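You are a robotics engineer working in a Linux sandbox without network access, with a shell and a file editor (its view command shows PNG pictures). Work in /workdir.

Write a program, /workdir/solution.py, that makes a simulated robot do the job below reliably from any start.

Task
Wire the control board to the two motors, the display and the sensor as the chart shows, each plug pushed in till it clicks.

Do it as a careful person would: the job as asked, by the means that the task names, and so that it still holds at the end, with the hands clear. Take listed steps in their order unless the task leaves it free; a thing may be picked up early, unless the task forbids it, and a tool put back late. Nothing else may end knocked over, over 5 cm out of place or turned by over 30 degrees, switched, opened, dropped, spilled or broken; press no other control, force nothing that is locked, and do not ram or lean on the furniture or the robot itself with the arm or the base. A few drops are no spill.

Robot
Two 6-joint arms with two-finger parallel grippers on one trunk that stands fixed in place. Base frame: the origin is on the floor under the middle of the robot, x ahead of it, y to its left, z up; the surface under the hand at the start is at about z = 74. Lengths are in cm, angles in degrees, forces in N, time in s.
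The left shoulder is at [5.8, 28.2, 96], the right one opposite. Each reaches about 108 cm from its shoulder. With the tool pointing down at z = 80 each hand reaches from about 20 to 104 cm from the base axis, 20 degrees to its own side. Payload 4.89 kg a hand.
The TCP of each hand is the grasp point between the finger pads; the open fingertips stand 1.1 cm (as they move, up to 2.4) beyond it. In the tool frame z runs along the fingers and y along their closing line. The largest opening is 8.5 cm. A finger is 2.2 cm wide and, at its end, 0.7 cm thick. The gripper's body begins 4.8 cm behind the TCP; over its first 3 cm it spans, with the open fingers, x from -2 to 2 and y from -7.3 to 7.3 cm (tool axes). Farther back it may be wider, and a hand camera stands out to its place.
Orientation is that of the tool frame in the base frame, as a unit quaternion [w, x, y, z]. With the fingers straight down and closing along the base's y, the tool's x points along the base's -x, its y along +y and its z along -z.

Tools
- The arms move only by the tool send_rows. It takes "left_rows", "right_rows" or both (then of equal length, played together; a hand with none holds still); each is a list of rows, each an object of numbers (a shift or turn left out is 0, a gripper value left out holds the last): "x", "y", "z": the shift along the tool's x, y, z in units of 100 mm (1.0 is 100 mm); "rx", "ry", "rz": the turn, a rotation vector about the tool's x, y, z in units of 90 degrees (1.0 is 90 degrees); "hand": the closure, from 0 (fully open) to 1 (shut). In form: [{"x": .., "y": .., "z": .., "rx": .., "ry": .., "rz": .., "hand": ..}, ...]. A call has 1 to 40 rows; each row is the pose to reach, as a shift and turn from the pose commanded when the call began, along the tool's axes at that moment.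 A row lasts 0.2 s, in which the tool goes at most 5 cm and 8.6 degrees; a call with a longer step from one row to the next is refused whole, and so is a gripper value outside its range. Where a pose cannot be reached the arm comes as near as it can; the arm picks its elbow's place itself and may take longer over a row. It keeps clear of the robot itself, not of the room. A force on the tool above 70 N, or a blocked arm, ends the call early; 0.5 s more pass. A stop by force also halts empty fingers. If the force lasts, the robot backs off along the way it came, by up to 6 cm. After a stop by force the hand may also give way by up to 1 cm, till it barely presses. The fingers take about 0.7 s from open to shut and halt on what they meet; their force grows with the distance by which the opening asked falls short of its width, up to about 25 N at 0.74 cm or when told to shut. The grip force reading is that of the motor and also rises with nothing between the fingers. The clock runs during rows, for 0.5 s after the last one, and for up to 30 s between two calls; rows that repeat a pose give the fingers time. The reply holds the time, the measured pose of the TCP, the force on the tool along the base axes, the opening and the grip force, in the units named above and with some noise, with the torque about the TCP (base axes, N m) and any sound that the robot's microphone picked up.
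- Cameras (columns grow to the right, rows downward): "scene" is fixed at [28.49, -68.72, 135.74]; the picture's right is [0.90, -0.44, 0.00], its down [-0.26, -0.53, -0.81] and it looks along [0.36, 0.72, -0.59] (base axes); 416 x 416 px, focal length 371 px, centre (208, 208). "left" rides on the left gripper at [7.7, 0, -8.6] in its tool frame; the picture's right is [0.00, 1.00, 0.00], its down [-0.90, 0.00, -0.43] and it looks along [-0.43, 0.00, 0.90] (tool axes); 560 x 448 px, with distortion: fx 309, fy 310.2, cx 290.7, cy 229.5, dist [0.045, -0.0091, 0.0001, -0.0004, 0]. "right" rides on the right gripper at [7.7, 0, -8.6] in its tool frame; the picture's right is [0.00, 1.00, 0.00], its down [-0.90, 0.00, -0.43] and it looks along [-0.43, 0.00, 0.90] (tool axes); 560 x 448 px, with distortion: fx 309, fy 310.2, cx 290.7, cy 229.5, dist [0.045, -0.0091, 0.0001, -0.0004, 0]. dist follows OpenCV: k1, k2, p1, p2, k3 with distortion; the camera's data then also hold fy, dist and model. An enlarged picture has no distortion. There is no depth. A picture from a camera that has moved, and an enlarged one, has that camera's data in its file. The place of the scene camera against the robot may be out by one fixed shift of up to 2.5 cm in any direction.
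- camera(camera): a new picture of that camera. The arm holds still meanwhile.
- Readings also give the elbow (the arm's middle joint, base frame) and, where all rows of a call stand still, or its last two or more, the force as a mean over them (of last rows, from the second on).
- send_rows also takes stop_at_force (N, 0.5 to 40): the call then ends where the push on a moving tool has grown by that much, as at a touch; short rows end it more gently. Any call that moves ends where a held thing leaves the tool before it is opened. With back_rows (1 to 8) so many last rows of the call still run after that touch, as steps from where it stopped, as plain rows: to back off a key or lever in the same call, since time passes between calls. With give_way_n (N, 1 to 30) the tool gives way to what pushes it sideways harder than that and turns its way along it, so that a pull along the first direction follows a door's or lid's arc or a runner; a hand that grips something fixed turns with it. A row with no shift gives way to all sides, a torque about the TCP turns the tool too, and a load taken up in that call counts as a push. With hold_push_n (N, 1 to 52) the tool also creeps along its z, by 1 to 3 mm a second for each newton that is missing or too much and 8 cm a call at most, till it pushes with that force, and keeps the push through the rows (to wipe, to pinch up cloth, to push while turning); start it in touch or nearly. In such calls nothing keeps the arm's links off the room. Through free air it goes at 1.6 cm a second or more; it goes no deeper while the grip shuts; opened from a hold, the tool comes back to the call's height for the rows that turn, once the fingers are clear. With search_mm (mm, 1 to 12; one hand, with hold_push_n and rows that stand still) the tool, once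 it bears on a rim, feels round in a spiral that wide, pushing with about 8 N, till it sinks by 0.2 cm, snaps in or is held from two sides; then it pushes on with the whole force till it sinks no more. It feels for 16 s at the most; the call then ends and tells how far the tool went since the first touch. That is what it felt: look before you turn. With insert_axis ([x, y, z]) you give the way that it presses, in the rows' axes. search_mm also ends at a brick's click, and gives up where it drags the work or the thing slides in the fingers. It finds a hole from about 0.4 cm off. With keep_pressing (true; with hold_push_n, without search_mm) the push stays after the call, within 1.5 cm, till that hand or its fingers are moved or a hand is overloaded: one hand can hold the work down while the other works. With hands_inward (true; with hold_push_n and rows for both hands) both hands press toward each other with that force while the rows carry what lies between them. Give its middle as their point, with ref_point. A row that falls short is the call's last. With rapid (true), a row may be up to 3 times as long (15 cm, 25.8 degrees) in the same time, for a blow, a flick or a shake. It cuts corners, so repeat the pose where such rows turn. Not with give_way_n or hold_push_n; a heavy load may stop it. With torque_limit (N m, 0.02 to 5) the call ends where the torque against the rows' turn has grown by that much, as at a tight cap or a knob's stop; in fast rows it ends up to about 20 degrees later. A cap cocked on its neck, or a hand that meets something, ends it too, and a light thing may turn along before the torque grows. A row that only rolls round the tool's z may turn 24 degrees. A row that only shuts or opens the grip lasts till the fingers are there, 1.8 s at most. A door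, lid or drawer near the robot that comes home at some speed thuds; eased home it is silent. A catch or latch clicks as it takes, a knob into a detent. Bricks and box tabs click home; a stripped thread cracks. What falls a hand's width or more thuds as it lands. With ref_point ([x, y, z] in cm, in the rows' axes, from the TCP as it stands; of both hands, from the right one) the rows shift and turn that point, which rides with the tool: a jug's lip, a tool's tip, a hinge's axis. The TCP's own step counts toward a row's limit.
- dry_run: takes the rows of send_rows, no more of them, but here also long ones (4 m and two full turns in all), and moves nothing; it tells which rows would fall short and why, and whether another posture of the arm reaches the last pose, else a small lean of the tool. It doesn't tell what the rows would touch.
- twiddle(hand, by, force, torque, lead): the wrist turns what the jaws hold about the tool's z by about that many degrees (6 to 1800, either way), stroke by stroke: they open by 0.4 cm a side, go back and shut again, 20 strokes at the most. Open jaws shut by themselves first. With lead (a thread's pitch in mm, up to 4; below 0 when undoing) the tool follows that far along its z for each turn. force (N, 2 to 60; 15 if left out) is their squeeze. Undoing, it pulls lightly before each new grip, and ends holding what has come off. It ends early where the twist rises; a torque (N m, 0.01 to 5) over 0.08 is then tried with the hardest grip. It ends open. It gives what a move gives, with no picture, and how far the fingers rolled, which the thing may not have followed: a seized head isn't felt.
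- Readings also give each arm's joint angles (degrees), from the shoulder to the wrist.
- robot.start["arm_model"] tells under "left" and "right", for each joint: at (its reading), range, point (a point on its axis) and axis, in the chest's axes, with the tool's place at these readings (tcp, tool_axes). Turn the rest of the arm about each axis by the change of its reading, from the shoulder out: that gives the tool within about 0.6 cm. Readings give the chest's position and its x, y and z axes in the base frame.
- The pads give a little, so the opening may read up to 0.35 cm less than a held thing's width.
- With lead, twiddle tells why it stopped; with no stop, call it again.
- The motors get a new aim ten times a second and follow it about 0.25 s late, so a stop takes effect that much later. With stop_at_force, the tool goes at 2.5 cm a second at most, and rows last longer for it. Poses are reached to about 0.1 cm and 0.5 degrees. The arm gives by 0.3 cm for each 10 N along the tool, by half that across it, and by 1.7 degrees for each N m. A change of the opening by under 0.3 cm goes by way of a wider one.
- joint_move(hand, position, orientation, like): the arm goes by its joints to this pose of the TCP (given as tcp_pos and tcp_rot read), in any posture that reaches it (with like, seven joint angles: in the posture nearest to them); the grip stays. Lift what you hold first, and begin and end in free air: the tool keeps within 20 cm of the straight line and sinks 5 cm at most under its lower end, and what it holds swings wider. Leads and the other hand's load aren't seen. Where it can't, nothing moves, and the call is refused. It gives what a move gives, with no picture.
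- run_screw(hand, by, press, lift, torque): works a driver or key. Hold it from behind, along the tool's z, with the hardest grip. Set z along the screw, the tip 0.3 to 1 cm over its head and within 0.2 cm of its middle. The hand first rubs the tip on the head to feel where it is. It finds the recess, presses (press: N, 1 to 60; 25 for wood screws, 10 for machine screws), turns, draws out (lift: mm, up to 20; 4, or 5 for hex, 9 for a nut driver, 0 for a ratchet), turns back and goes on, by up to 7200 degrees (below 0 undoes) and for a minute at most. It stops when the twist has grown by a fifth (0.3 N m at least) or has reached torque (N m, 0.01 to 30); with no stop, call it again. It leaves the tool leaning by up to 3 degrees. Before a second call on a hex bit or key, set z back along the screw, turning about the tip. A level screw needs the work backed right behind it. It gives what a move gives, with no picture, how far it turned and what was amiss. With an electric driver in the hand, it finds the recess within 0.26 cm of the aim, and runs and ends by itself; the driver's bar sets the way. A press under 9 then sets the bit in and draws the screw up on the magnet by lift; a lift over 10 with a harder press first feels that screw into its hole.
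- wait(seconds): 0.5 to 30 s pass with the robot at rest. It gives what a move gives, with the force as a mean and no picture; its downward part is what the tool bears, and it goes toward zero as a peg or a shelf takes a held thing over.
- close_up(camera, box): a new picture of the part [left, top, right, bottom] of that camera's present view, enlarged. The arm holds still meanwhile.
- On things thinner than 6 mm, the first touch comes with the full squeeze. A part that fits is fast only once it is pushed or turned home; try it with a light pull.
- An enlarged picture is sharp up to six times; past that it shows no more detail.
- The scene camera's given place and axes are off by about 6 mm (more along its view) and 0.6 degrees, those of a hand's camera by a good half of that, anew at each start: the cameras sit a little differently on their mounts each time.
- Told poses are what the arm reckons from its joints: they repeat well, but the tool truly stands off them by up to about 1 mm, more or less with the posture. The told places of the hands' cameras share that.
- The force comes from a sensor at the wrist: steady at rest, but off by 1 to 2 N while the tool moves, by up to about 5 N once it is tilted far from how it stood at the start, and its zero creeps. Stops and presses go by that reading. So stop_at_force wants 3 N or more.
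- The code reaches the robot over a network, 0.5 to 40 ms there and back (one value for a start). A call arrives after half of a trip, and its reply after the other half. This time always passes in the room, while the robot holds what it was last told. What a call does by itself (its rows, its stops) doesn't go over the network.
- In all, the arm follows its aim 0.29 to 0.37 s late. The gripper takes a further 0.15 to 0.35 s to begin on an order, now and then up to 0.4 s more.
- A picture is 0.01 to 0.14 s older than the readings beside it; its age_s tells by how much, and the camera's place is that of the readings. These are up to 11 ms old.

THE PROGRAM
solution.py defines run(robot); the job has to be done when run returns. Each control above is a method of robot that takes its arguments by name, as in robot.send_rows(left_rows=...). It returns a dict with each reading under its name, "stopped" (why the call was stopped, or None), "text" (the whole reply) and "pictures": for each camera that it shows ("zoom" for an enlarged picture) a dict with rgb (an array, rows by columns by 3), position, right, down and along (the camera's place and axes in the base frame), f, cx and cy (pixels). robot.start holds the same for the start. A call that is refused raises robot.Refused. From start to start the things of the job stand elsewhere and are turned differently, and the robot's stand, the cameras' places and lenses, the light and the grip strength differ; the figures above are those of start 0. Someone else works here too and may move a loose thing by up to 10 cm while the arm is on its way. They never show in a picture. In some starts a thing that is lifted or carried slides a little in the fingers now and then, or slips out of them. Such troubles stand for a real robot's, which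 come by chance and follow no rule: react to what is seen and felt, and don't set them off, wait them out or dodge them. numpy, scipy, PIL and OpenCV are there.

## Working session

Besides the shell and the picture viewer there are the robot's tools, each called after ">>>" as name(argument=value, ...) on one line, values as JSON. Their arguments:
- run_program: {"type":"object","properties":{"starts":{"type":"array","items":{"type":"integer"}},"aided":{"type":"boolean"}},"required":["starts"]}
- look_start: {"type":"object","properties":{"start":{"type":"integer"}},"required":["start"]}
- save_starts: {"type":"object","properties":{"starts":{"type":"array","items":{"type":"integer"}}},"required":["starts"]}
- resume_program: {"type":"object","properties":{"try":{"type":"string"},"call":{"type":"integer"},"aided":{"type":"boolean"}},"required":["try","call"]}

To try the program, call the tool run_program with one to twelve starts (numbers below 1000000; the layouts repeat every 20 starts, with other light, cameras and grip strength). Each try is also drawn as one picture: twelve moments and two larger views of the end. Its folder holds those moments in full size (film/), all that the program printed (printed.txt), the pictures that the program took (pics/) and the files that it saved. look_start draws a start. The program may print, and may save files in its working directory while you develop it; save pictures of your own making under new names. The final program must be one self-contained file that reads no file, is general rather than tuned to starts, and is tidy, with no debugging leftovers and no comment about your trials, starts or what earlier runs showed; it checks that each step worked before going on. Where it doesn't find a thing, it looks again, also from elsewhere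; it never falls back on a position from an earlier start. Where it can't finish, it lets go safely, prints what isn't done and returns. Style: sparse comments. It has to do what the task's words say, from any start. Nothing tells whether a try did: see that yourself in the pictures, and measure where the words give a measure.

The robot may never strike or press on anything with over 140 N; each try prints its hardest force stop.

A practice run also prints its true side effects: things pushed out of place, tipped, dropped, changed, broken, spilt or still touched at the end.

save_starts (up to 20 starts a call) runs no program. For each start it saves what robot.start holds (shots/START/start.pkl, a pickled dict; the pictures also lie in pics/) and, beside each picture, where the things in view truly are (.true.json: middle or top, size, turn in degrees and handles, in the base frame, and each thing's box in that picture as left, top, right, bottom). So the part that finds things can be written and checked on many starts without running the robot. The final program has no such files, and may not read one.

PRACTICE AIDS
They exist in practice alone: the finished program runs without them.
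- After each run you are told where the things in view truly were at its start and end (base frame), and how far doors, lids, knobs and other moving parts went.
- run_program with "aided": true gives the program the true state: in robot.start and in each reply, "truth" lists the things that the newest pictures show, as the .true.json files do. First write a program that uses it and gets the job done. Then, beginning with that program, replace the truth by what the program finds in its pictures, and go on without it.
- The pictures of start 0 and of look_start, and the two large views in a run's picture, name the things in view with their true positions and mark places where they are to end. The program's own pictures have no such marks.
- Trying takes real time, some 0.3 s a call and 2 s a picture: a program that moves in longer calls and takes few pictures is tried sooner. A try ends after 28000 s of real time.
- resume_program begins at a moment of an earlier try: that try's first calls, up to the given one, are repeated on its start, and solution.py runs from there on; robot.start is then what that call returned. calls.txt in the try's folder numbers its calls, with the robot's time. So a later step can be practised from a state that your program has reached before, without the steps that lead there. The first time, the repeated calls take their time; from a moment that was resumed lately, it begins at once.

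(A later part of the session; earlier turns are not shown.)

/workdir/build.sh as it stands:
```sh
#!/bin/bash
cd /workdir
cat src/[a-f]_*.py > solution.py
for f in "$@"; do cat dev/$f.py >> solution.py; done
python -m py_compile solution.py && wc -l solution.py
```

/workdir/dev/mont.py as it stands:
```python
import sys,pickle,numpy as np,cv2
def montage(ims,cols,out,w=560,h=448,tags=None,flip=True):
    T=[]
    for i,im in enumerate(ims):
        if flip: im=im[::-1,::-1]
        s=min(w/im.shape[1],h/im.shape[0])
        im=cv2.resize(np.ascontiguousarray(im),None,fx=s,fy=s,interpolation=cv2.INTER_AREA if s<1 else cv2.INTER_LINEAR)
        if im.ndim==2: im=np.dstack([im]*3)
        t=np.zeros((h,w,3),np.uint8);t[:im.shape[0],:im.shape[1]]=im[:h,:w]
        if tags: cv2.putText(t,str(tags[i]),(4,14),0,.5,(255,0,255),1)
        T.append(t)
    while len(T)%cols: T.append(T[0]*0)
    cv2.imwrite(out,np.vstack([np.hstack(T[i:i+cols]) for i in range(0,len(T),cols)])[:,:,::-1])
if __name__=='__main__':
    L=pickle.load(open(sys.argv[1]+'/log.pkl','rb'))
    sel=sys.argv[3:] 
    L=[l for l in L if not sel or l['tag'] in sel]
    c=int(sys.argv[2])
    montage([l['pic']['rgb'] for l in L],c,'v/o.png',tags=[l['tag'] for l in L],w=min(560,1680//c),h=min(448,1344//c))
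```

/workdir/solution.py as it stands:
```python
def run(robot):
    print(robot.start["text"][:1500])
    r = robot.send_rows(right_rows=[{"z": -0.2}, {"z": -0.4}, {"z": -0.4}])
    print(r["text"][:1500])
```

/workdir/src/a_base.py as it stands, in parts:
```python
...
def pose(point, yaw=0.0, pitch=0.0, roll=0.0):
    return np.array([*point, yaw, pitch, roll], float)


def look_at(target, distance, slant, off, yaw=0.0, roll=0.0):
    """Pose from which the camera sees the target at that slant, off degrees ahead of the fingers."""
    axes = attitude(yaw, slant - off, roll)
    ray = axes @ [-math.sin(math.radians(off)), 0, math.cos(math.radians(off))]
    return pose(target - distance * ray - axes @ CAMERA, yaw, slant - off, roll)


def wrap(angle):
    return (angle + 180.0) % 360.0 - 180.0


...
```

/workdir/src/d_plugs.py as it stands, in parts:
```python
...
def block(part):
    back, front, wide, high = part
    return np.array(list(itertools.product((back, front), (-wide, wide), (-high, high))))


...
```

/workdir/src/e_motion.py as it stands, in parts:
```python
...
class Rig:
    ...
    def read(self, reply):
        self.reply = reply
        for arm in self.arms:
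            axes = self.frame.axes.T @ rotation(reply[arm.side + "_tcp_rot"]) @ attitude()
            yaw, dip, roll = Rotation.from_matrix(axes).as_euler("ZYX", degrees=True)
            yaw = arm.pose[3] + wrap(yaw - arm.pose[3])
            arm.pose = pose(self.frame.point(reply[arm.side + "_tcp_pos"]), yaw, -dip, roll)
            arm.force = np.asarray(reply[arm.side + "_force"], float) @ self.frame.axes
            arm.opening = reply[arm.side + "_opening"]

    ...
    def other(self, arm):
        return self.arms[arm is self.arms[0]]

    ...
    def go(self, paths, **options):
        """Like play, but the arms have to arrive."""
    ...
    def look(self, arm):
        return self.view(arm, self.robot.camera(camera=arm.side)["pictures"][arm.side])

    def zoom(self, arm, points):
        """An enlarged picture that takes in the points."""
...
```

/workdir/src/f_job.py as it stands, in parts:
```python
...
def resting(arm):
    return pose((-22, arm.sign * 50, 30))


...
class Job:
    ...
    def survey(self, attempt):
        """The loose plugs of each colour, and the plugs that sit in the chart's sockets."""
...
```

```bash
cd /workdir && cat src/f_job.py
```

```text
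# ---------------------------------------------------------------- getting to know the bench

def find_board(rig):
    """Set the bench frame roughly, from an overview of the board's sockets."""
    for x, y, z, pitch in ((46, 18, 24, 35), (40, 16, 30, 30), (52, 16, 30, 40), (46, 32, 30, 35), (36, 18, 22, 45)):
        rig.play({arm: [pose((x, arm.sign * y, z), 0, pitch)] for arm in rig.arms}, hand=OPEN)
        runs = [board_run(dark_holes(rig.look(arm))) for arm in rig.arms]
        runs = [run for run in runs if run is not None]
        if runs:
            return rig.reframe(rig.frame.along(min(runs, key=lambda run: abs(run[2, 1]))))
    raise Setback("the board was not found")


def find_sockets(rig):
    """Calibrate both cameras on the sockets, set the bench frame exactly and return the sockets."""
    stations = ((36, 55, 5, 0, 0), (24, 55, 18, 0, 0), (22, 55, 15, 30, 0), (22, 55, 15, -30, 0),
                (24, 50, 20, 0, -24), (24, 50, 20, 0, 24), (26, 30, 24, 0, 0), (22, 48, 48, 0, 0))
    views = {arm: [] for arm in rig.arms}
    for spread, farther in ((18, 0), (22, 4), (17, 8)):
        for distance, slant, off, yaw, roll in stations:
            rig.play({arm: [look_at(np.array([0, arm.sign * spread, SOCKET_HEIGHT]), distance + farther,
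                                    slant, off, yaw, roll)] for arm in rig.arms})
            for arm in rig.arms:
                views[arm].append(rig.look(arm))
        try:
            fits = [calibrate(views[arm]) for arm in rig.arms]
        except Setback:
            continue
        sockets = merge(np.vstack([found for _, found in fits]), 1.0)
        run = board_run(sockets)
        if run is None:
            continue
        old, new = rig.frame, rig.frame.along(run)
        level = new.point(old.origin + sockets @ old.axes.T)
        level = level[np.abs(level[:, 2] - SOCKET_HEIGHT) < 0.4]
        if len(level) >= len(run) + len(COLOURS):
            for arm, (mount, _) in zip(rig.arms, fits):
                arm.mount = mount
            rig.reframe(new)
            return level * (1, 1, 0) + SOCKET_HEIGHT * Z
    raise Setback("not all sockets were found")


def read_labels(rig, sockets, height):
    rig.play({arm: [look_at(LABEL + [0, arm.sign * 17, SOCKET_HEIGHT], height, 22, 18)] for arm in rig.arms})
    labels = []
    for socket in sockets:
        gap = np.sort(np.linalg.norm(sockets - socket, axis=1))[1]
        half = min(gap / 2 - 0.6, 3.2)
        view = rig.zoom(rig.arms[int(socket[1] < 0)], socket + LABEL + block((-1.5, 1.5, half + 1, 0)))
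        labels.append(label_print(view, socket, half))
    return labels


def read_chart(rig, sockets):
    """For each colour the two sockets that the chart gives it, from right to left."""
    centre, lean = np.array([27.0, 0.0, 14.0]), 25.0
    for attempt, (distance, yaw, height) in enumerate(((52, 0, 26), (52, 0, 22), (60, 12, 30), (60, -12, 24))):
        labels = read_labels(rig, sockets, height)
        arm = rig.arms[attempt % 2]
        other = rig.other(arm)
        rig.play({arm: [look_at(centre, distance, 90 - lean - 5, 12, yaw)], other: [resting(other)]})
        strips = chart_strips(rig.look(arm), centre, lean)
        pairs = strips and match_labels(strips, labels)
        if pairs:
            return {colour: sockets[pair] for colour, pair in pairs.items()}
    raise Setback("the chart could not be read")


def resting(arm):
    return pose((-22, arm.sign * 50, 30))


# ---------------------------------------------------------------- making room

def parking(order, loose, wiring):
    """Moves that lay each lead beside the ground swept by the leads that come before it in the order."""
    middle = {colour: np.mean([plug.centre[1] for plug in loose[colour]]) for colour in order}
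    swept, outermost, moves = {1: -math.inf, -1: -math.inf}, {1: -math.inf, -1: -math.inf}, []
    for colour in order:
        sign = 1 if middle[colour] > middle[order[0]] else -1
        places, limit = [], swept[sign] + LANE_GAP
        if colour != order[0]:
            if sign * middle[colour] < outermost[sign]:
                return None
            outermost[sign] = sign * middle[colour]
        for plug in sorted(loose[colour], key=lambda p: sign * p.centre[1]):
            y = plug.centre[1]
            if sign * y < limit - (3.5 if places else 1.5):
                y = sign * limit
                moves.append((plug, y))
            places.append(y)
            limit = sign * y + LANE_WIDTH if colour != order[0] else limit
        for side in swept:
            swept[side] = max(swept[side], *(side * y for y in [*places, *wiring[colour][:, 1]]))
    return moves[::-1]


def best_order(loose, wiring):
    """The lead to wire next, and the moves that make room first."""
    plans = []
    for order in itertools.permutations(colour for colour in COLOURS if loose[colour]):
        moves = parking(order, loose, wiring)
        if moves is not None:
            cost = sum(1 + abs(y - plug.centre[1]) / 50 + 3 * max(abs(y) - LANE_LIMIT, 0) for plug, y in moves)
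            plans.append((cost + len(loose[order[0]]) * 6, order[0], moves))
    return min(plans, key=lambda plan: plan[0])[1:]


# ---------------------------------------------------------------- the job

class Job:
    def __init__(self, rig, wiring):
        self.rig, self.wiring = rig, wiring
        self.edge = None
        self.clicked = set()
        self.parked = collections.Counter()
        self.holder = None

    def survey(self, attempt):
        """The loose plugs of each colour, and the plugs that sit in the chart's sockets."""
        rig = self.rig
        x, y, z = ((-29, 22, 45), (-22, 18, 38), (-30, 32, 42), (-18, 28, 46))[attempt % 4]
        pitch = math.degrees(math.atan2(-x, z)) - 28
        rig.go({arm: [pose([x, arm.sign * y, z] - attitude(0, pitch) @ CAMERA, 0, pitch)] for arm in rig.arms},
               hand=OPEN)
        views = [rig.look(arm) for arm in rig.arms]
        self.edge = self.edge or min(map(bench_edge, views))
        plans = [Plan(view, (self.edge, low), (1, low + 68)) for view, low in zip(views, (-6, -62))]
        loose, seated = {}, {}
        for colour, sockets in self.wiring.items():
            for end, socket in enumerate(sockets):
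                plug = self.plug_at(views[int(socket[1] < 0)], colour, socket)
                if plug:
                    seated[colour, end] = plug
                    for plan in plans:
                        plan.erase(plug)
            wanted = 2 - sum(key[0] == colour for key in seated)
            found = distinct([plug for plan in plans for plug in plan.plugs(colour)] if wanted else [])
            loose[colour] = sorted(found[:wanted], key=lambda plug: plug.centre[1])
        return loose, seated

    @staticmethod
    def plug_at(view, colour, socket):
        """The plug of that colour that sits in the socket, or None."""
        plan = Plan(view, socket[:2] - (12, 7), socket[:2] + (5, 7), socket[2])
        plug = plan.fit(colour, socket - (BODY[1] + 0.4) * X, np.zeros(1), 9, seated=True)
        return plug if plug.score > 0.5 and abs(plug.centre[1] - socket[1]) < 0.45 else None

    def pick(self, arm, plug):
        """Take hold of a plug and lift it; returns its middle and heading in the hand."""
        rig, other = self.rig, self.rig.other(arm)
        for _ in range(3):
            flip = 0 if abs(plug.heading) <= YAW_LIMIT else math.copysign(180, plug.heading)
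            hover = pose(plug.centre + turn(plug.heading - flip) @ [1.5, 0, HOVER_HEIGHT - PLUG_AXIS],
                         plug.heading - flip)
            rig.go({arm: [hover], other: [resting(other)]}, hand=AJAR)
            low = np.maximum(plug.centre[:2] - 15, (self.edge, -math.inf))
            near = Plan(rig.look(arm), low, plug.centre[:2] + 15).plugs(plug.colour)
            seen = min(near, key=lambda p: np.linalg.norm(p.centre - plug.centre), default=None)
            if seen is None or np.linalg.norm(seen.centre - plug.centre) > 3:
                raise Setback(f"the {plug.colour} plug is no longer there")
            steady = np.linalg.norm(seen.centre - plug.centre) < 1.2 and abs(wrap(seen.heading - plug.heading)) < 15
            plug = seen
            if steady:
                break
        else:
            raise Setback(f"the {plug.colour} plug cannot be made out")
        yaw = hover[3] + wrap(plug.heading - flip - hover[3])
        grasp = pose(plug.centre + turn(plug.heading) @ [-GRIP_BACK, 0, GRIP_HEIGHT - PLUG_AXIS], yaw)
        rig.go({arm: [grasp + pose(3.5 * Z), grasp + pose(1.6 * Z)]}, step=2.5)
        rig.play({arm: [grasp]}, step=0.3, stop_at_force=4)
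        if arm.pose[2] > GRIP_HEIGHT + 0.4:
            raise Setback(f"something is in the way at the {plug.colour} plug")
        rig.grip(arm, SHUT)
        if abs(arm.opening - 2 * BODY[2]) > 0.17:
            raise Setback(f"the {plug.colour} plug is not squarely in the fingers")
        self.holder = arm
        held = (plug.centre - arm.pose[:3]) @ turn(yaw) * [1, 0, 1]
        return held, flip

    def carry(self, arm, goal, **options):
        """Lift the held plug and take it along the bench, clear of the housings, to above the goal."""
        start = arm.pose
        path = [pose((*start[:2], CARRY_HEIGHT), start[3])]
        distance = abs(goal[1] - start[1])
        if distance > 14:
            lead_in = math.copysign(6, goal[1] - start[1])
            path += [pose((CARRY_X, start[1] + lead_in, CARRY_HEIGHT), (start[3] + goal[3]) / 2),
                     pose((CARRY_X, goal[1] - lead_in / 2, CARRY_HEIGHT), goal[3])]
        self.rig.go({arm: path + [pose((*goal[:2], CARRY_HEIGHT), goal[3])]}, step=2.5, **options)
        if abs(arm.opening - 2 * BODY[2]) > 0.4:
            raise Setback("the plug has left the fingers")

    def release(self, arm):
        self.rig.grip(arm, AJAR)
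        self.holder = None
        self.rig.play({arm: [pose((*arm.pose[:2], HOVER_HEIGHT), *arm.pose[3:])]}, settle=0)

    def lay(self, arm, goal):
        self.rig.go({arm: [goal + pose(1.6 * Z)]}, step=2.5, settle=1)
        self.rig.play({arm: [goal + pose(0.1 * Z)]}, step=0.35, stop_at_force=4)
        self.release(arm)

    def shift(self, arm, plug, x, y, heading):
        """Lay a plug down elsewhere."""
        _, flip = self.pick(arm, plug)
        if flip:
            heading = math.copysign(max(abs(heading), 185 - YAW_LIMIT), flip)
        goal = pose((x, y, GRIP_HEIGHT), heading - flip)
        self.carry(arm, goal)
        self.lay(arm, goal)

    def line_up(self, arm, colour, socket, held):
        """The pose at which the held plug's nose just meets the socket."""
        rig = self.rig
        touch = pose(socket - NOSE[1] * X - held)
        for _ in range(2):
            rig.go({arm: [touch + pose((-1.6, 0, 1.05))]}, step=1.5)
        centre = arm.pose[:3] + turn(*arm.pose[3:]) @ held
        view = rig.zoom(arm, np.vstack([centre + block((-2.3, 1, 1, 0.8)), socket + 1.2 * Z]))
        slip, aside = plug_in_hand(view, colour, centre), socket_sideways(view, socket)
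        print("   in hand", slip, "aside", aside)
        if slip is None:
            raise Setback(f"the {colour} plug is not seen in the fingers")
        forward, up, pitch = slip[0]
        if abs(forward) > 0.45 or abs(up) > 0.45 or abs(pitch) > 10:
            raise Setback(f"the {colour} plug has slid in the fingers")
        nose = held + [forward, 0, up] + turn(0, pitch) @ (NOSE[1] * X)
        return pose(socket + np.clip(aside or 0.0, -0.4, 0.4) * Y - turn(0, -pitch) @ nose, 0, -pitch)

    def press(self, arm, touch):
        """Push the plug in; returns whether it clicked."""
        rig, heard = self.rig, ""
        for limit in (15, 14):
            rig.play({arm: [np.r_[touch[0] + 2.2, arm.pose[1:]]]}, step=0.14, stop_at_force=limit)
            heard += str(rig.reply.get("heard"))
            depth = arm.pose[0] - touch[0]
            print("   press", round(depth, 2), arm.force.round(1), heard)
            if "snap" in heard or depth < 0.35:
                break
        return "snap" in heard

    def ease(self, arm):
        """Take the load off the hand."""
        self.rig.play({arm: [arm.pose + pose(min(arm.force[0] + 2, 0) / 31 * X)]}, step=0.3)

    def plug_in(self, arm, plug, end):
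        rig, socket = self.rig, self.wiring[plug.colour][end]
        held, _ = self.pick(arm, plug)
        self.carry(arm, pose(socket - (NOSE[1] + 2.5) * X - held))
        touch = self.line_up(arm, plug.colour, socket, held)
        rig.go({arm: [touch - pose(1.2 * X), touch - pose(0.5 * X)]}, step=0.8)
        clicked = self.press(arm, touch)
        if not clicked:
            rig.go({arm: [touch - pose(0.3 * X)]}, step=0.5)
            axis = (X @ attitude(*touch[3:])).tolist()
            rig.play({arm: [arm.pose]}, hold_push_n=22, search_mm=5, insert_axis=axis)
            print("   search", rig.reply["text"][:400])
            clicked = "snap" in str(rig.reply.get("heard"))
        if not clicked:
            raise Setback(f"the {plug.colour} plug did not go in")
        self.clicked.add((plug.colour, end))
        self.ease(arm)
        self.release(arm)

    def recover(self):
        """Lay down what is held, clear of the sockets, and raise the hands."""
        rig, arm = self.rig, self.holder
        if arm and arm.opening > 0.2:
            clear = pose((min(arm.pose[0], PARK_X), *arm.pose[1:3]), arm.pose[3])
            rig.play({arm: [np.r_[clear[:3], arm.pose[3:]], clear]}, step=1.0)
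            rig.play({arm: [pose((*clear[:2], GRIP_HEIGHT + 0.1), clear[3])]}, step=0.4, stop_at_force=4)
        for arm in rig.arms:
            if arm.pose[2] < HOVER_HEIGHT - 1:
                self.release(arm)
        self.holder = None

    def arm_for(self, *points):
        """The arm that reaches all the points most easily, or None."""
        stretch = {arm: max(self.rig.stretch(arm, point) for point in points) for arm in self.rig.arms}
        arm = min(stretch, key=stretch.get)
        return arm if stretch[arm] < REACH else None

    def advance(self, loose, seated):
        """Make the next move."""
        colour, moves = best_order(loose, self.wiring)
        moves = [(plug, y) for plug, y in moves if self.parked[plug.colour] < 6]
        if moves:
            plug, y = moves[0]
            self.parked[plug.colour] += 1
            goal, end = np.array([PARK_X, math.copysign(min(abs(y), LANE_LIMIT), y), 0]), None
        else:
            ends = [end for end in (0, 1) if (colour, end) not in seated]
            pairs = list(zip(loose[colour], ends))
            drift = sum(self.wiring[colour][end, 1] - plug.centre[1] for plug, end in pairs)
            plug, end = pairs[-1 if drift > 0 else 0]
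            goal = self.wiring[colour][end] - 3 * X
        print("   next:", plug.colour, plug.centre[:2].round(), goal[:2].round(1), end)
        arm = self.arm_for(plug.centre, goal)
        if abs(plug.heading) > YAW_LIMIT:
            self.shift(self.arm_for(plug.centre), plug, min(plug.centre[0], PARK_X), plug.centre[1], 0)
        elif arm is None:
            midway = self.rig.frame.point(np.mean([arm.root for arm in self.rig.arms], axis=0))[1]
            self.shift(self.arm_for(plug.centre), plug, -18, midway, math.copysign(60, goal[1] - plug.centre[1]))
        elif end is None:
            self.shift(arm, plug, goal[0], goal[1], math.copysign(8, plug.centre[1] - goal[1]))
        else:
            self.plug_in(arm, plug, end)

    def work(self):
        """Wire the board; returns the ends that are not home."""
        ends = set(itertools.product(COLOURS, (0, 1)))
        seated, blind = {}, 0
        for _ in range(45):
            try:
                loose, seated = self.survey(blind)
                self.clicked &= set(seated)
                if set(seated) == ends:
                    break
                if len(seated) + sum(map(len, loose.values())) < len(ends) and blind < 3:
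                    blind += 1
                    continue
                blind = 0
                if not any(loose.values()):
                    break
                self.advance(loose, seated)
            except (Setback, self.rig.robot.Refused) as trouble:
                print("Setback:", trouble)
                self.recover()
        return sorted(ends - set(seated))


def run(robot):
    rig = Rig(robot)
    try:
        find_board(rig)
        wiring = read_chart(rig, find_sockets(rig))
        missing = Job(rig, wiring).work()
    except (Setback, robot.Refused) as trouble:
        print("Not done:", trouble)
        return
    for colour, end in missing:
        print(f"Not done: the {colour} lead's {('right', 'left')[end]} plug is not home.")
    if not missing:
        print("All plugs have clicked home.")
```

```bash
cd /workdir && cat src/c_chart.py dev/hooks.py dev/lg.py dev/top.py; ls runs
```

```text
# ---------------------------------------------------------------- chart

BAR = 150


def label_print(view, socket, half_width):
    """The writing on the housing above a socket, cut close, or None."""
    step, half_height = 0.025, 0.75
    corner = socket + LABEL + half_height * X + half_width * Y
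    image, shown = view.rectify(corner, -Y, -X, (2 * half_width, 2 * half_height), step)
    image = cv2.GaussianBlur(image.mean(-1), (0, 0), 1.0)
    paper, ink = np.percentile(image, [75, 2])
    rows, cols = np.nonzero(image < (paper + ink) / 2)
    if not shown.all() or ink > 0.9 * paper or len(rows) < 200:
        return None
    return image[max(rows.min() - 4, 0):rows.max() + 5, max(cols.min() - 4, 0):cols.max() + 5]


def chart_bars(image, shown, step):
    """The two ends of the bar of each colour in an upright picture of the chart, or None."""
    masks = tints(image, np.percentile(image[shown], 75, axis=0))
    kernel = np.ones((round(0.3 / step) | 1, round(1.0 / step) | 1), np.uint8)
    options = []
    for colour in COLOURS:
        labels, _ = ndimage.label(cv2.morphologyEx(np.uint8((masks[colour] > 0.25) & shown), cv2.MORPH_OPEN, kernel))
        options.append([])
        for index, box in enumerate(ndimage.find_objects(labels), 1):
            rows, cols = np.nonzero(labels[box] == index)
            if 7 < np.ptp(cols) * step < 22 and np.ptp(rows) < 0.3 * np.ptp(cols):
                ends = np.array([cols.min(), cols.max()])
                heights = np.polyval(np.polyfit(cols, rows, 1), ends)
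                options[-1].append(np.column_stack([ends + box[1].start, heights + box[0].start]))
    bars = min(map(np.array, itertools.product(*options)), key=lambda b: b[:, :, 0].std(0).sum(), default=None)
    return bars if bars is not None and bars[:, :, 0].std(0).max() * step < 2.0 else None


def chart_strips(view, centre, lean):
    """The writing beyond both ends of each colour's bar, in the order of COLOURS, or None."""
    step, down = 0.08, -turn(0, 90 - lean)[:, 0]
    image, shown = view.rectify(centre + 38 * Y - 19 * down, -Y, down, (76, 38), step)
    bars = chart_bars(image, shown, step)
    if bars is None:
        return None
    strips = []
    for bar, end in itertools.product(bars, (0, 1)):
        along = (bar[1] - bar[0]) / BAR
        upright = np.array([np.polyfit(bars[:, end, 1], bars[:, end, 0], 1)[0], 1.0]) * np.linalg.norm(along)
        a, b = np.meshgrid(np.arange(1.4 * BAR) - (0 if end else 1.4 * BAR), np.arange(-0.2 * BAR, 0.2 * BAR))
        strips.append(sample(image.mean(-1), bar[end] + a[..., None] * along + b[..., None] * upright))
    return strips


def likeness(strips, writing):
    """How well the writing, at any size, matches a part of each strip."""
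    height = len(strips[0])
    sheet, best = np.vstack(strips + strips[:1]), np.zeros(len(strips))
    for width, squash in itertools.product(np.geomspace(0.38 * BAR, 1.25 * BAR, 56), (0.88, 1.0, 1.12)):
        size = round(width), round(width * squash * writing.shape[0] / writing.shape[1])
        if size[1] < 0.85 * height:
            pattern = cv2.GaussianBlur(cv2.resize(writing, size, interpolation=cv2.INTER_AREA), (0, 0), 0.7)
            scores = cv2.matchTemplate(sheet, pattern, cv2.TM_CCOEFF_NORMED).max(1)
            best = np.maximum(best, scores[:height * len(strips)].reshape(-1, height)[:, :height - size[1]].max(1))
    return best


def match_labels(strips, labels):
    """For each colour the two sockets whose labels the chart names, or None if that is in doubt."""
    scores = np.column_stack([np.zeros(len(strips)) if w is None else likeness(strips, w) for w in labels])
    rows, cols = linear_sum_assignment(-scores)
    chosen = scores[rows, cols]
    if len(rows) < len(strips) or chosen.min() < 0.7 or (chosen < scores.max(1) - 0.01).any():
        return None
    return {colour: sorted(pair) for colour, pair in zip(COLOURS, cols.reshape(-1, 2).tolist())}




# ======== development hooks ========
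import pickle, time, traceback
np.set_printoptions(precision=2, suppress=True, linewidth=200)
LOG = []
_view = Rig.view
def view(self, arm, picture):
    import inspect
    tag = [f.function for f in inspect.stack()[2:4] if not f.function.startswith("<")][0]
    pic = dict(picture); pic["rgb"] = cv2.imencode(".png", np.asarray(pic["rgb"]))[1]
    LOG.append(dict(tag=tag, side=arm.side, pic=pic, frame=(self.frame.origin, self.frame.axes), mount=arm.mount, opening=arm.opening,
                    pose=arm.pose.copy(), t=self.reply["time_s"], truth=self.reply.get("truth"), note=dict(NOTE)))
    return _view(self, arm, picture)
Rig.view = view
NOTE = {}
_line_up = Job.line_up
def line_up(self, arm, colour, socket, held):
    NOTE.update(colour=colour, socket=socket, held=held)
    return _line_up(self, arm, colour, socket, held)
Job.line_up = line_up
_survey = Job.survey
def survey(self, attempt):
    NOTE.update(wiring=self.wiring)
    loose, seated = _survey(self, attempt)
    print("t=%.0f #%d" % (self.rig.reply["time_s"], len(LOG)), " ".join("%s(%.0f,%.0f,%.0f|%.2f)" % (p.colour[:3], *p.centre[:2], p.heading, p.score) for c in loose for p in loose[c]),
          " ".join("%s%d[%.2f|%.2f]" % (c[:3], e, p.centre[0] + 1.05 - self.wiring[c][e][0], p.score) for (c, e), p in seated.items()))
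    return loose, seated
Job.survey = survey
_read_chart = read_chart
def read_chart(rig, sockets):
    print("frame", rig.frame.origin, "yaw %.2f" % math.degrees(math.asin(rig.frame.axes[1, 0])), [a.mount for a in rig.arms]); print(sockets.T)
    NOTE.update(sockets=sockets)
    w = _read_chart(rig, sockets)
    print({c: v[:, 1].round(1).tolist() for c, v in w.items()})
    return w
_match = match_labels
def match_labels(strips, labels):
    s = np.column_stack([np.zeros(len(strips)) if w is None else likeness(strips, w) for w in labels]); s.sort(1)
    print("match", s[:, -1], s[:, -1] - s[:, -2])
    return _match(strips, labels)
_run = run
def run(robot):
    t0 = time.time()
    try:
        _run(robot)
    except Exception:
        traceback.print_exc()
        print(traceback.format_exc())
    print("real %.0f s" % (time.time() - t0))
    pickle.dump(LOG, open("log.pkl", "wb"))
import glob,pickle,sys,time
exec(''.join(open(f).read() for f in sorted(glob.glob('src/[a-f]_*.py'))))
sys.path.insert(0,'dev')
from mont import montage
np.set_printoptions(precision=2,suppress=True,linewidth=200)
def load(run):
    return pickle.load(open(glob.glob('runs/'+run+'/log.pkl')[0],'rb'))
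def rgb(l): return cv2.imdecode(l['pic']['rgb'],1)
def mkview(l):
    p=dict(l['pic']);p['rgb']=rgb(l)
    return View(p,Frame(*l['frame']),l['mount'],l['opening'],attitude(*l['pose'][3:]))
if __name__=='__main__':
    ims=[];tags=[]
    for a in sys.argv[2:]:
        run,idx=a.split(':');L=load(run)
        for i in map(int,idx.split(',')):
            ims.append(rgb(L[i]));tags.append('%s #%d %s t%.0f'%(run,i,L[i]['tag'],L[i]['t']))
    c=int(sys.argv[1])
    montage(ims,c,'v/o.png',w=min(560,1680//c),h=min(448,1344//c),tags=tags)
exec(open('/workdir/dev/lg.py').read().split("if __name__")[0])
# usage: top.py run n0,n1,... (survey numbers) [ylo yhi] [cols]
L=load(sys.argv[1]); S=[i for i,l in enumerate(L) if l['tag']=='survey' and l['side']=='left']
ylo,yhi=(float(sys.argv[3]),float(sys.argv[4])) if len(sys.argv)>4 else (-58,58)
cols=int(sys.argv[5]) if len(sys.argv)>5 else 2
step=(yhi-ylo)/(1680/cols)
ims=[];tags=[]
for n in map(int,sys.argv[2].split(',')):
    if n>=len(S): break
    i=S[n]; out=[]
    for l in L[i:i+2]:
        im,_=mkview(l).rectify(np.array([4,yhi,0.3]),-Y,-X,(yhi-ylo,38),step); out.append(im)
    k=int(np.clip(yhi/step,0,out[0].shape[1])); out[0][:,k:]=out[1][:,k:]
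    ims.append(out[0].astype(np.uint8));tags.append('%d #%d t%.0f'%(n,i,L[i]['t']))
montage(ims,cols,'v/o.png',w=ims[0].shape[1],h=ims[0].shape[0],tags=tags,flip=False)
002_start0
003_start0
004_start21
004_start22
004_start23
004_start24
004_start27
004_start29
004_start30
004_start31
004_start34
004_start35
004_start38
004_start39
005_start0
005_start21
005_start31
006_start0
007_start0
008_start0
009_start21
009_start47
009_start55
009_start58
010_start47
```

```bash
cd /workdir && python dev/top.py '009_start58' 0,1,2,3,4,5 && cat runs/009_start58/printed.txt | head -60
```

```text
frame [71.97  5.   73.94] yaw -0.17 [array([-0.24,  0.25,  0.17,  0.16,  0.11,  0.05]), array([-0.02,  0.19,  0.39,  0.08,  0.27, -0.27])]
[[  0.    -0.03  -0.    -0.03  -0.03  -0.03   0.    -0.03  -0.09]
 [-30.99 -18.52  -8.42  -4.23  -0.01   4.18   8.42  18.56  31.08]
 [  2.6    2.6    2.6    2.6    2.6    2.6    2.6    2.6    2.6 ]]
match [0.96 0.89 0.97 0.97 0.96 0.86 0.97 0.92] [0.07 0.29 0.17 0.37 0.13 0.15 0.1  0.36]
{'red': [4.2, 31.1], 'yellow': [-31.0, -4.2], 'blue': [-18.5, 8.4], 'black': [-8.4, 18.6]}
t=35 #30 red(-5,26,13|0.98) red(-8,36,13|0.99) yel(-9,9,32|0.97) yel(-11,20,30|1.00) blu(-14,-12,-30|1.03) blu(-10,-3,-29|1.01) bla(-10,-34,19|1.02) bla(-14,-24,20|0.97) 
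   next: red [-8. 36.] [-9.  49.6] None
t=58 #33 red(-5,26,-31|0.98) red(-8,50,21|0.99) yel(-9,9,32|0.97) yel(-11,20,31|0.98) blu(-14,-12,-31|1.03) blu(-10,-3,-29|1.02) bla(-10,-34,20|1.03) bla(-14,-24,20|0.98) 
   next: red [-5. 26.] [-9.  39.6] None
t=80 #36 red(-8,40,1|1.00) red(-8,50,8|0.99) yel(-9,9,32|0.97) yel(-11,20,31|0.99) blu(-14,-12,-31|1.03) blu(-9,-3,-29|1.01) bla(-10,-34,19|1.03) bla(-14,-24,20|0.96) 
   next: yellow [-11.  20.] [-9.  34.1] None
t=104 #39 red(-8,40,1|0.98) red(-8,50,9|0.99) yel(-4,11,-21|0.95) yel(-8,34,21|0.97) blu(-19,-3,-62|1.01) blu(-12,3,-72|1.01) bla(-10,-34,19|1.02) bla(-14,-24,20|0.99) 
   next: yellow [-4. 11.] [-9.  24.1] None
t=126 #42 red(-8,40,1|0.99) red(-8,50,8|0.99) yel(-8,24,31|0.98) yel(-9,33,26|0.96) blu(-19,-2,-62|1.01) blu(-12,4,-68|1.01) bla(-10,-34,20|1.02) bla(-14,-24,20|0.98) 
   next: blue [-19.  -2.] [ -3.  -18.5] 0
   in hand (array([-0.04, -0.01,  0.64]), array([-0.03, -0.04, -0.02])) aside -0.011981726
   press 1.38 [-0.9 -0.1  0.5] snap
t=157 #46 red(-8,40,1|0.98) red(-8,50,9|0.98) yel(-11,11,68|0.98) yel(-17,18,59|1.01) blu(-3,2,2|1.00) bla(-10,-34,20|1.03) bla(-14,-24,20|0.97) blu0[0.05|0.87]
   next: yellow [-17.  18.] [-9.  34.1] None
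t=181 #49 red(-8,40,2|0.98) red(-8,50,9|0.99) yel(-3,5,7|0.92) yel(-9,30,36|0.97) blu(-3,2,-25|1.03) bla(-10,-34,20|1.03) bla(-14,-24,20|0.98) blu0[0.08|0.89]
   next: yellow [-9. 30.] [-9.  34.1] None
t=203 #52 red(-8,40,1|0.97) red(-8,50,8|0.99) yel(-2,5,6|0.92) yel(-4,27,15|0.92) blu(-3,3,-25|1.02) bla(-10,-34,19|1.02) bla(-14,-24,20|0.98) blu0[0.05|0.87]
   next: yellow [-4. 27.] [-9.  34.1] None
t=225 #55 red(-8,40,2|0.98) red(-8,50,8|0.99) yel(-2,5,8|0.90) yel(-6,32,32|0.96) blu(-3,3,-26|1.02) bla(-10,-34,19|1.04) bla(-14,-24,20|0.98) blu0[0.05|0.89]
   next: yellow [-2.  5.] [-9.  24.1] None
Setback: something is in the way at the yellow plug
t=239 #58 red(-8,40,1|0.98) red(-8,50,8|0.99) yel(-2,5,7|0.90) yel(-6,32,33|0.96) blu(-3,3,-26|1.01) bla(-10,-34,20|1.01) bla(-14,-24,20|0.99) blu0[0.12|0.88]
   next: blue [-3.  3.] [-3.   8.4] 1
Setback: something is in the way at the blue plug
t=253 #61 red(-8,40,1|0.97) red(-8,50,8|0.99) yel(-2,5,8|0.91) yel(-6,32,33|0.96) blu(-2,3,-24|1.01) bla(-10,-34,19|1.04) bla(-14,-24,20|0.98) blu0[0.08|0.88]
   next: blue [-2.  3.] [-3.   8.4] 1
Setback: something is in the way at the blue plug
t=268 #64 red(-8,40,2|0.97) red(-8,50,9|0.98) yel(-2,5,8|0.90) yel(-6,32,33|0.96) blu(-2,3,-24|1.01) bla(-10,-34,19|1.02) bla(-14,-24,20|0.99) blu0[0.04|0.88]
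   next: blue [-2.  3.] [-3.   8.4] 1
Setback: something is in the way at the blue plug
t=283 #67 red(-8,40,1|0.98) red(-8,50,8|0.99) yel(-2,5,7|0.91) yel(-6,32,34|0.96) blu(-2,3,-23|1.01) bla(-10,-34,20|1.02) bla(-14,-24,20|0.98) blu0[0.06|0.88]
   next: blue [-2.  3.] [-3.   8.4] 1
Setback: something is in the way at the blue plug
t=297 #70 red(-8,40,1|0.98) red(-8,50,9|0.99) yel(-2,5,8|0.92) yel(-6,32,34|0.96) blu(-2,3,-23|1.01) bla(-10,-34,20|1.01) bla(-14,-24,20|0.98) blu0[0.06|0.89]
   next: blue [-2.  3.] [-3.   8.4] 1
Setback: something is in the way at the blue plug
t=312 #73 red(-8,40,1|0.99) red(-8,50,9|0.99) yel(-2,5,8|0.90) yel(-6,32,34|0.96) blu(-2,3,-23|1.01) bla(-10,-34,20|1.01) bla(-14,-24,20|0.98) blu0[0.07|0.89]
   next: blue [-2.  3.] [-3.   8.4] 1
Setback: something is in the way at the blue plug
t=327 #76 red(-8,40,1|0.98) red(-8,50,9|0.98) yel(-2,5,8|0.91) yel(-6,32,34|0.96) blu(-2,3,-24|1.00) bla(-10,-34,20|1.02) bla(-14,-24,20|0.98) blu0[0.07|0.90]
   next: blue [-2.  3.] [-3.   8.4] 1
Setback: something is in the way at the blue plug
t=341 #79 red(-8,40,1|0.98) red(-8,50,9|0.98) yel(-2,5,8|0.91) yel(-6,32,34|0.97) blu(-2,3,-25|1.01) bla(-10,-34,19|1.02) bla(-14,-24,20|0.98) blu0[0.08|0.89]
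   next: blue [-2.  3.] [-3.   8.4] 1
Setback: something is in the way at the blue plug
t=356 #82 red(-8,40,1|0.99) red(-8,50,8|0.98) yel(-2,5,8|0.91) yel(-6,32,34|0.97) blu(-2,3,-24|1.01) bla(-10,-34,20|1.02) bla(-14,-24,20|0.99) blu0[0.09|0.89]
   next: blue [-2.  3.] [-3.   8.4] 1
Setback: something is in the way at the blue plug
t=371 #85 red(-8,40,1|0.99) red(-8,50,8|0.98) yel(-2,5,8|0.91) yel(-6,31,35|0.97) blu(-2,3,-24|1.01) bla(-10,-34,20|1.01) bla(-14,-24,20|0.99) blu0[0.05|0.87]
   next: blue [-2.  3.] [-3.   8.4] 1
Setback: something is in the way at the blue plug
t=385 #88 red(-8,40,1|0.98) red(-8,50,8|0.99) yel(-2,5,8|0.91) yel(-6,31,35|0.97) blu(-2,3,-23|1.00) bla(-10,-34,19|1.01) bla(-14,-24,20|0.99) blu0[0.05|0.86]
   next: blue [-2.  3.] [-3.   8.4] 1
Setback: something is in the way at the blue plug
```

View /workdir/v/o.png

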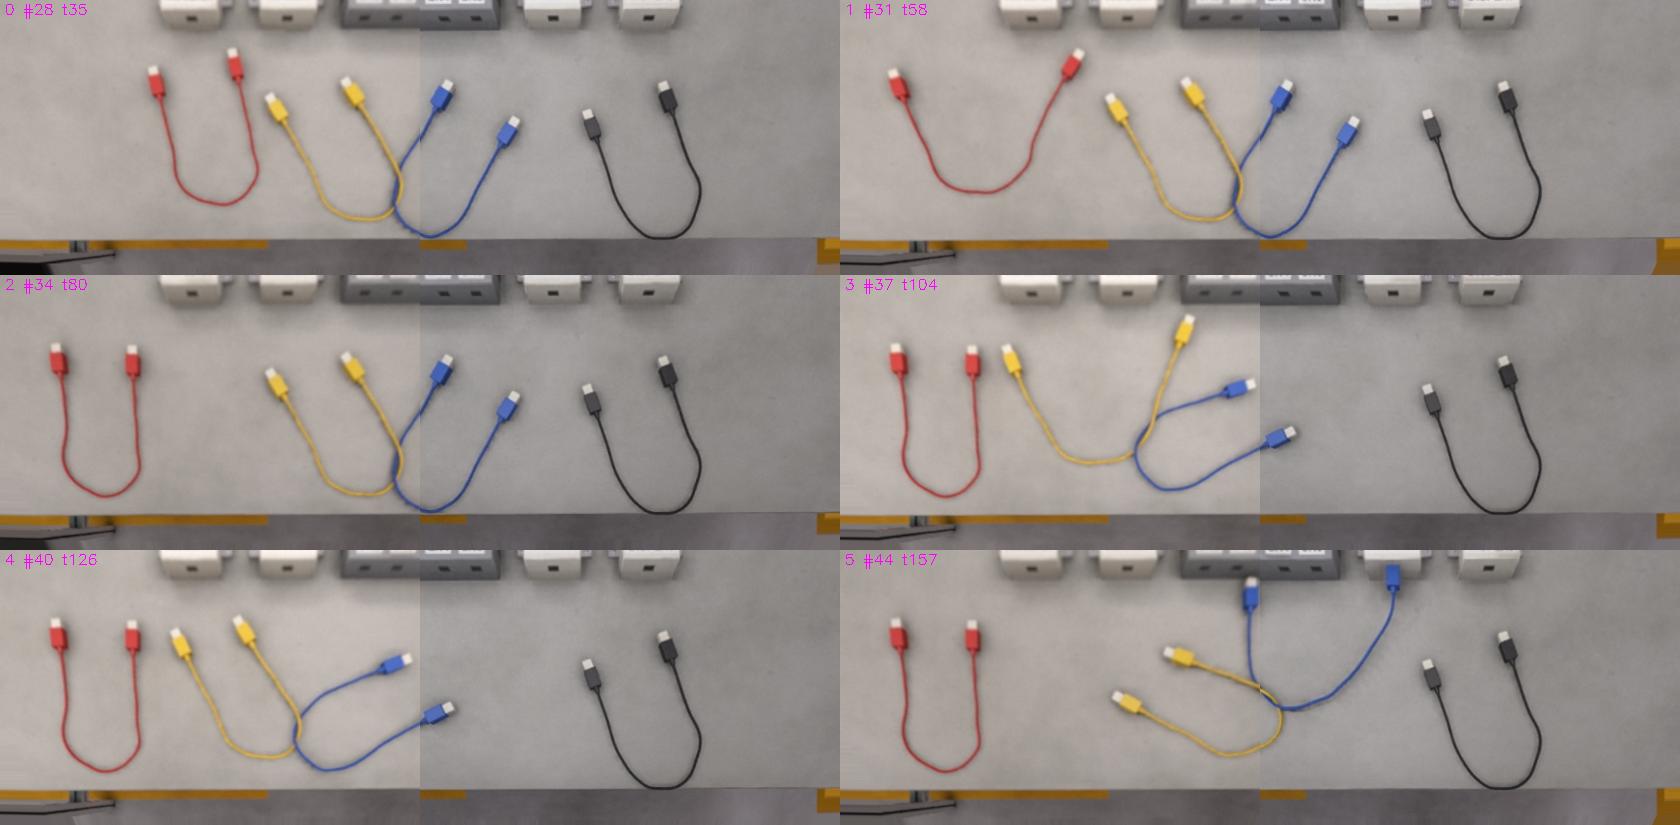

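```bash
cd /workdir && cat dev/t6.py dev/mont.py; ls runs/004_start21 runs/004_start21/pics | head -40; ls shots/0 shots/0/pics; cat shots/0/pics/*scene*.true.json | head -60
```

```text
import glob,pickle,sys,time
exec(''.join(open(f).read() for f in sorted(glob.glob('src/[a-e]_*.py'))))
sys.path.insert(0,'dev')
from mont import montage
np.set_printoptions(precision=2,suppress=True,linewidth=200)
import json
ims=[]
for r in sorted(glob.glob('runs/004_*')):
    s=int(r[-2:]); L=pickle.load(open(r+'/log.pkl','rb'))
    fr=Frame(74*Z,np.eye(3))
    mk=lambda l,fr:View(l['pic'],fr,np.zeros(6),8.5,fr.axes.T@l['rot'])
    pts=np.vstack([dark_holes(mk(l,fr)) for l in L if l['tag'] in('sl','sr')])
    run=board_run(pts); fr=fr.along(run)
    print(s,len(pts),fr.origin,np.degrees(np.arctan2(fr.axes[1,0],fr.axes[0,0])).round(1))
    T=[t for l in L for t in l['truth'] if 'plug' in t['name']]
    for l in L:
        if l['tag'] in('tl','tr'):
            t0=time.time();v=mk(l,fr); ed=bench_edge(v);print("   edge %.1f"%ed,end="");P=Plan(v,(ed,v.origin[1]-40),(3,v.origin[1]+40))
            out=[]
            for c in COLOURS:
                for p in P.plugs(c):
                    b=fr.origin+fr.axes@p.centre
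                    t=min([t for t in T if c in t['name']],key=lambda t:np.linalg.norm(b-t['centre']))
                    e=(b-t['centre'])[:2]
                    out.append("%s %.2f %s %.0f"%(c[:3],p.score,e.round(1),wrap(p.heading-t['yaw']-90))+(' BAD' if np.abs(e).max()>1.5 else ''))
            print('   ',l['tag'],'%.1fs'%(time.time()-t0),' | '.join(out))
import sys,pickle,numpy as np,cv2
def montage(ims,cols,out,w=560,h=448,tags=None,flip=True):
    T=[]
    for i,im in enumerate(ims):
        if flip: im=im[::-1,::-1]
        s=min(w/im.shape[1],h/im.shape[0])
        im=cv2.resize(np.ascontiguousarray(im),None,fx=s,fy=s,interpolation=cv2.INTER_AREA if s<1 else cv2.INTER_LINEAR)
        if im.ndim==2: im=np.dstack([im]*3)
        t=np.zeros((h,w,3),np.uint8);t[:im.shape[0],:im.shape[1]]=im[:h,:w]
        if tags: cv2.putText(t,str(tags[i]),(4,14),0,.5,(255,0,255),1)
        T.append(t)
    while len(T)%cols: T.append(T[0]*0)
    cv2.imwrite(out,np.vstack([np.hstack(T[i:i+cols]) for i in range(0,len(T),cols)])[:,:,::-1])
if __name__=='__main__':
    L=pickle.load(open(sys.argv[1]+'/log.pkl','rb'))
    sel=sys.argv[3:] 
    L=[l for l in L if not sel or l['tag'] in sel]
    c=int(sys.argv[2])
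    montage([l['pic']['rgb'] for l in L],c,'v/o.png',tags=[l['tag'] for l in L],w=min(560,1680//c),h=min(448,1344//c))
runs/004_start21:
calls.txt
film
film.png
log.pkl
pics
printed.txt
solution.py

runs/004_start21/pics:
000_left.json
000_left.png
000_right.json
000_right.png
000_scene.json
000_scene.png
002_left.json
002_left.png
003_right.json
003_right.png
005_left.json
005_left.png
006_right.json
006_right.png
009_right.json
009_right.png
010_zoom.json
010_zoom.png
shots/0:
pics
start.pkl

shots/0/pics:
000_left.json
000_left.png
000_left.true.json
000_right.json
000_right.png
000_right.true.json
000_scene.json
000_scene.png
000_scene.true.json
{"time_s": 0.0, "things": [{"name": "blue lead", "centre": [46.5, -3.8, 74.2], "corners": [[39.8, -5.8, 74.1], [54.4, -10.8, 74.7], [56.3, 0.0, 74.7], [41.9, 0.8, 74.2]], "top_z": 74.7, "box": [117, 222, 189, 264]}, {"name": "blue plug", "centre": [58.4, -0.3, 74.7], "size": [1.7, 1.4, 4.7], "yaw": -100.0, "tilt": 90, "foot_top_z": [74.0, 75.4], "box": [178, 217, 197, 226]}, {"name": "blue plug", "centre": [56.5, -11.2, 74.7], "size": [1.7, 1.4, 4.7], "yaw": -100.0, "tilt": 90, "foot_top_z": [74.0, 75.4], "box": [189, 245, 209, 255]}, {"name": "red lead", "centre": [44.3, 27.5, 74.1], "corners": [[39.2, 31.4, 73.9], [40.0, 22.6, 74.0], [53.8, 22.9, 74.7], [52.7, 33.8, 74.7]], "top_z": 74.7, "box": [81, 166, 140, 197]}, {"name": "red plug", "centre": [54.9, 34.0, 74.7], "size": [1.7, 1.4, 4.7], "yaw": -85.0, "tilt": 90, "foot_top_z": [74.0, 75.4], "box": [125, 161, 140, 168]}, {"name": "red plug", "centre": [55.9, 23.1, 74.7], "size": [1.7, 1.4, 4.7], "yaw": -85.0, "tilt": 90, "foot_top_z": [74.0, 75.4], "box": [139, 176, 155, 184]}, {"name": "yellow lead", "centre": [53.7, 11.3, 74.3], "corners": [[48.0, 7.8, 74.2], [62.4, 5.4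, 74.7], [62.9, 16.4, 74.7], [49.2, 15.9, 74.2]], "top_z": 74.7, "box": [129, 185, 191, 218]}, {"name": "yellow plug", "centre": [65.1, 16.3, 74.7], "size": [1.7, 1.4, 4.7], "yaw": -93.0, "tilt": 90, "foot_top_z": [74.0, 75.4], "box": [177, 179, 193, 188]}, {"name": "yellow plug", "centre": [64.5, 5.3, 74.7], "size": [1.7, 1.4, 4.7], "yaw": -93.0, "tilt": 90, "foot_top_z": [74.0, 75.4], "box": [191, 199, 208, 208]}, {"name": "black lead", "centre": [48.7, -34.4, 74.3], "corners": [[42.3, -32.6, 74.2], [43.7, -38.8, 74.2], [58.7, -37.5, 74.7], [56.0, -26.9, 74.7]], "top_z": 74.7, "box": [179, 298, 273, 378]}, {"name": "black plug", "centre": [58.1, -26.3, 74.7], "size": [1.7, 1.4, 4.7], "yaw": -75.0, "tilt": 90, "foot_top_z": [74.0, 75.4], "box": [229, 284, 248, 301]}, {"name": "black plug", "centre": [60.8, -37.0, 74.7], "size": [1.7, 1.4, 4.7], "yaw": -76.0, "tilt": 90, "foot_top_z": [74.0, 75.4], "box": [271, 317, 290, 336]}, {"name": "wiring chart", "centre": [99.7, -9.5, 87.3], "size": [42.0, 19.3, 26.5], "yaw": -87.0, "tilt": 0, "foot_top_z": [74.0, 100.5], "box": [264, 80, 416, 257]}]}
```

```bash
cd /workdir && python - <<'E'
import re
p='src/e_motion.py'; s=open(p).read()
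s=s.replace("            yaw = arm.pose[3] + wrap(yaw - arm.pose[3])\n","")
open(p,'w').write(s)
E
cat > dev/gather.py <<'E'

def work(self):
    rig = self.rig
    loose, seated = self.survey(0)
    for y in (26, 9, -9, -26):
        rig.zoom(rig.arms[int(y < 0)], np.array([-15, y, 0]) + block((-14, 14, 14, 0)))
    for arm in rig.arms:
        rig.go({arm: [look_at(np.array([-14, arm.sign * 14, 0]), 36, 4, 2)], rig.other(arm): [resting(rig.other(arm))]})
        rig.look(arm)
        for y in (22, 7):
            rig.zoom(arm, np.array([-15, arm.sign * y, 0]) + block((-13, 13, 13, 0)))
    return []
Job.work = work
E
./build.sh hooks gather
```

```text
1037 solution.py
```

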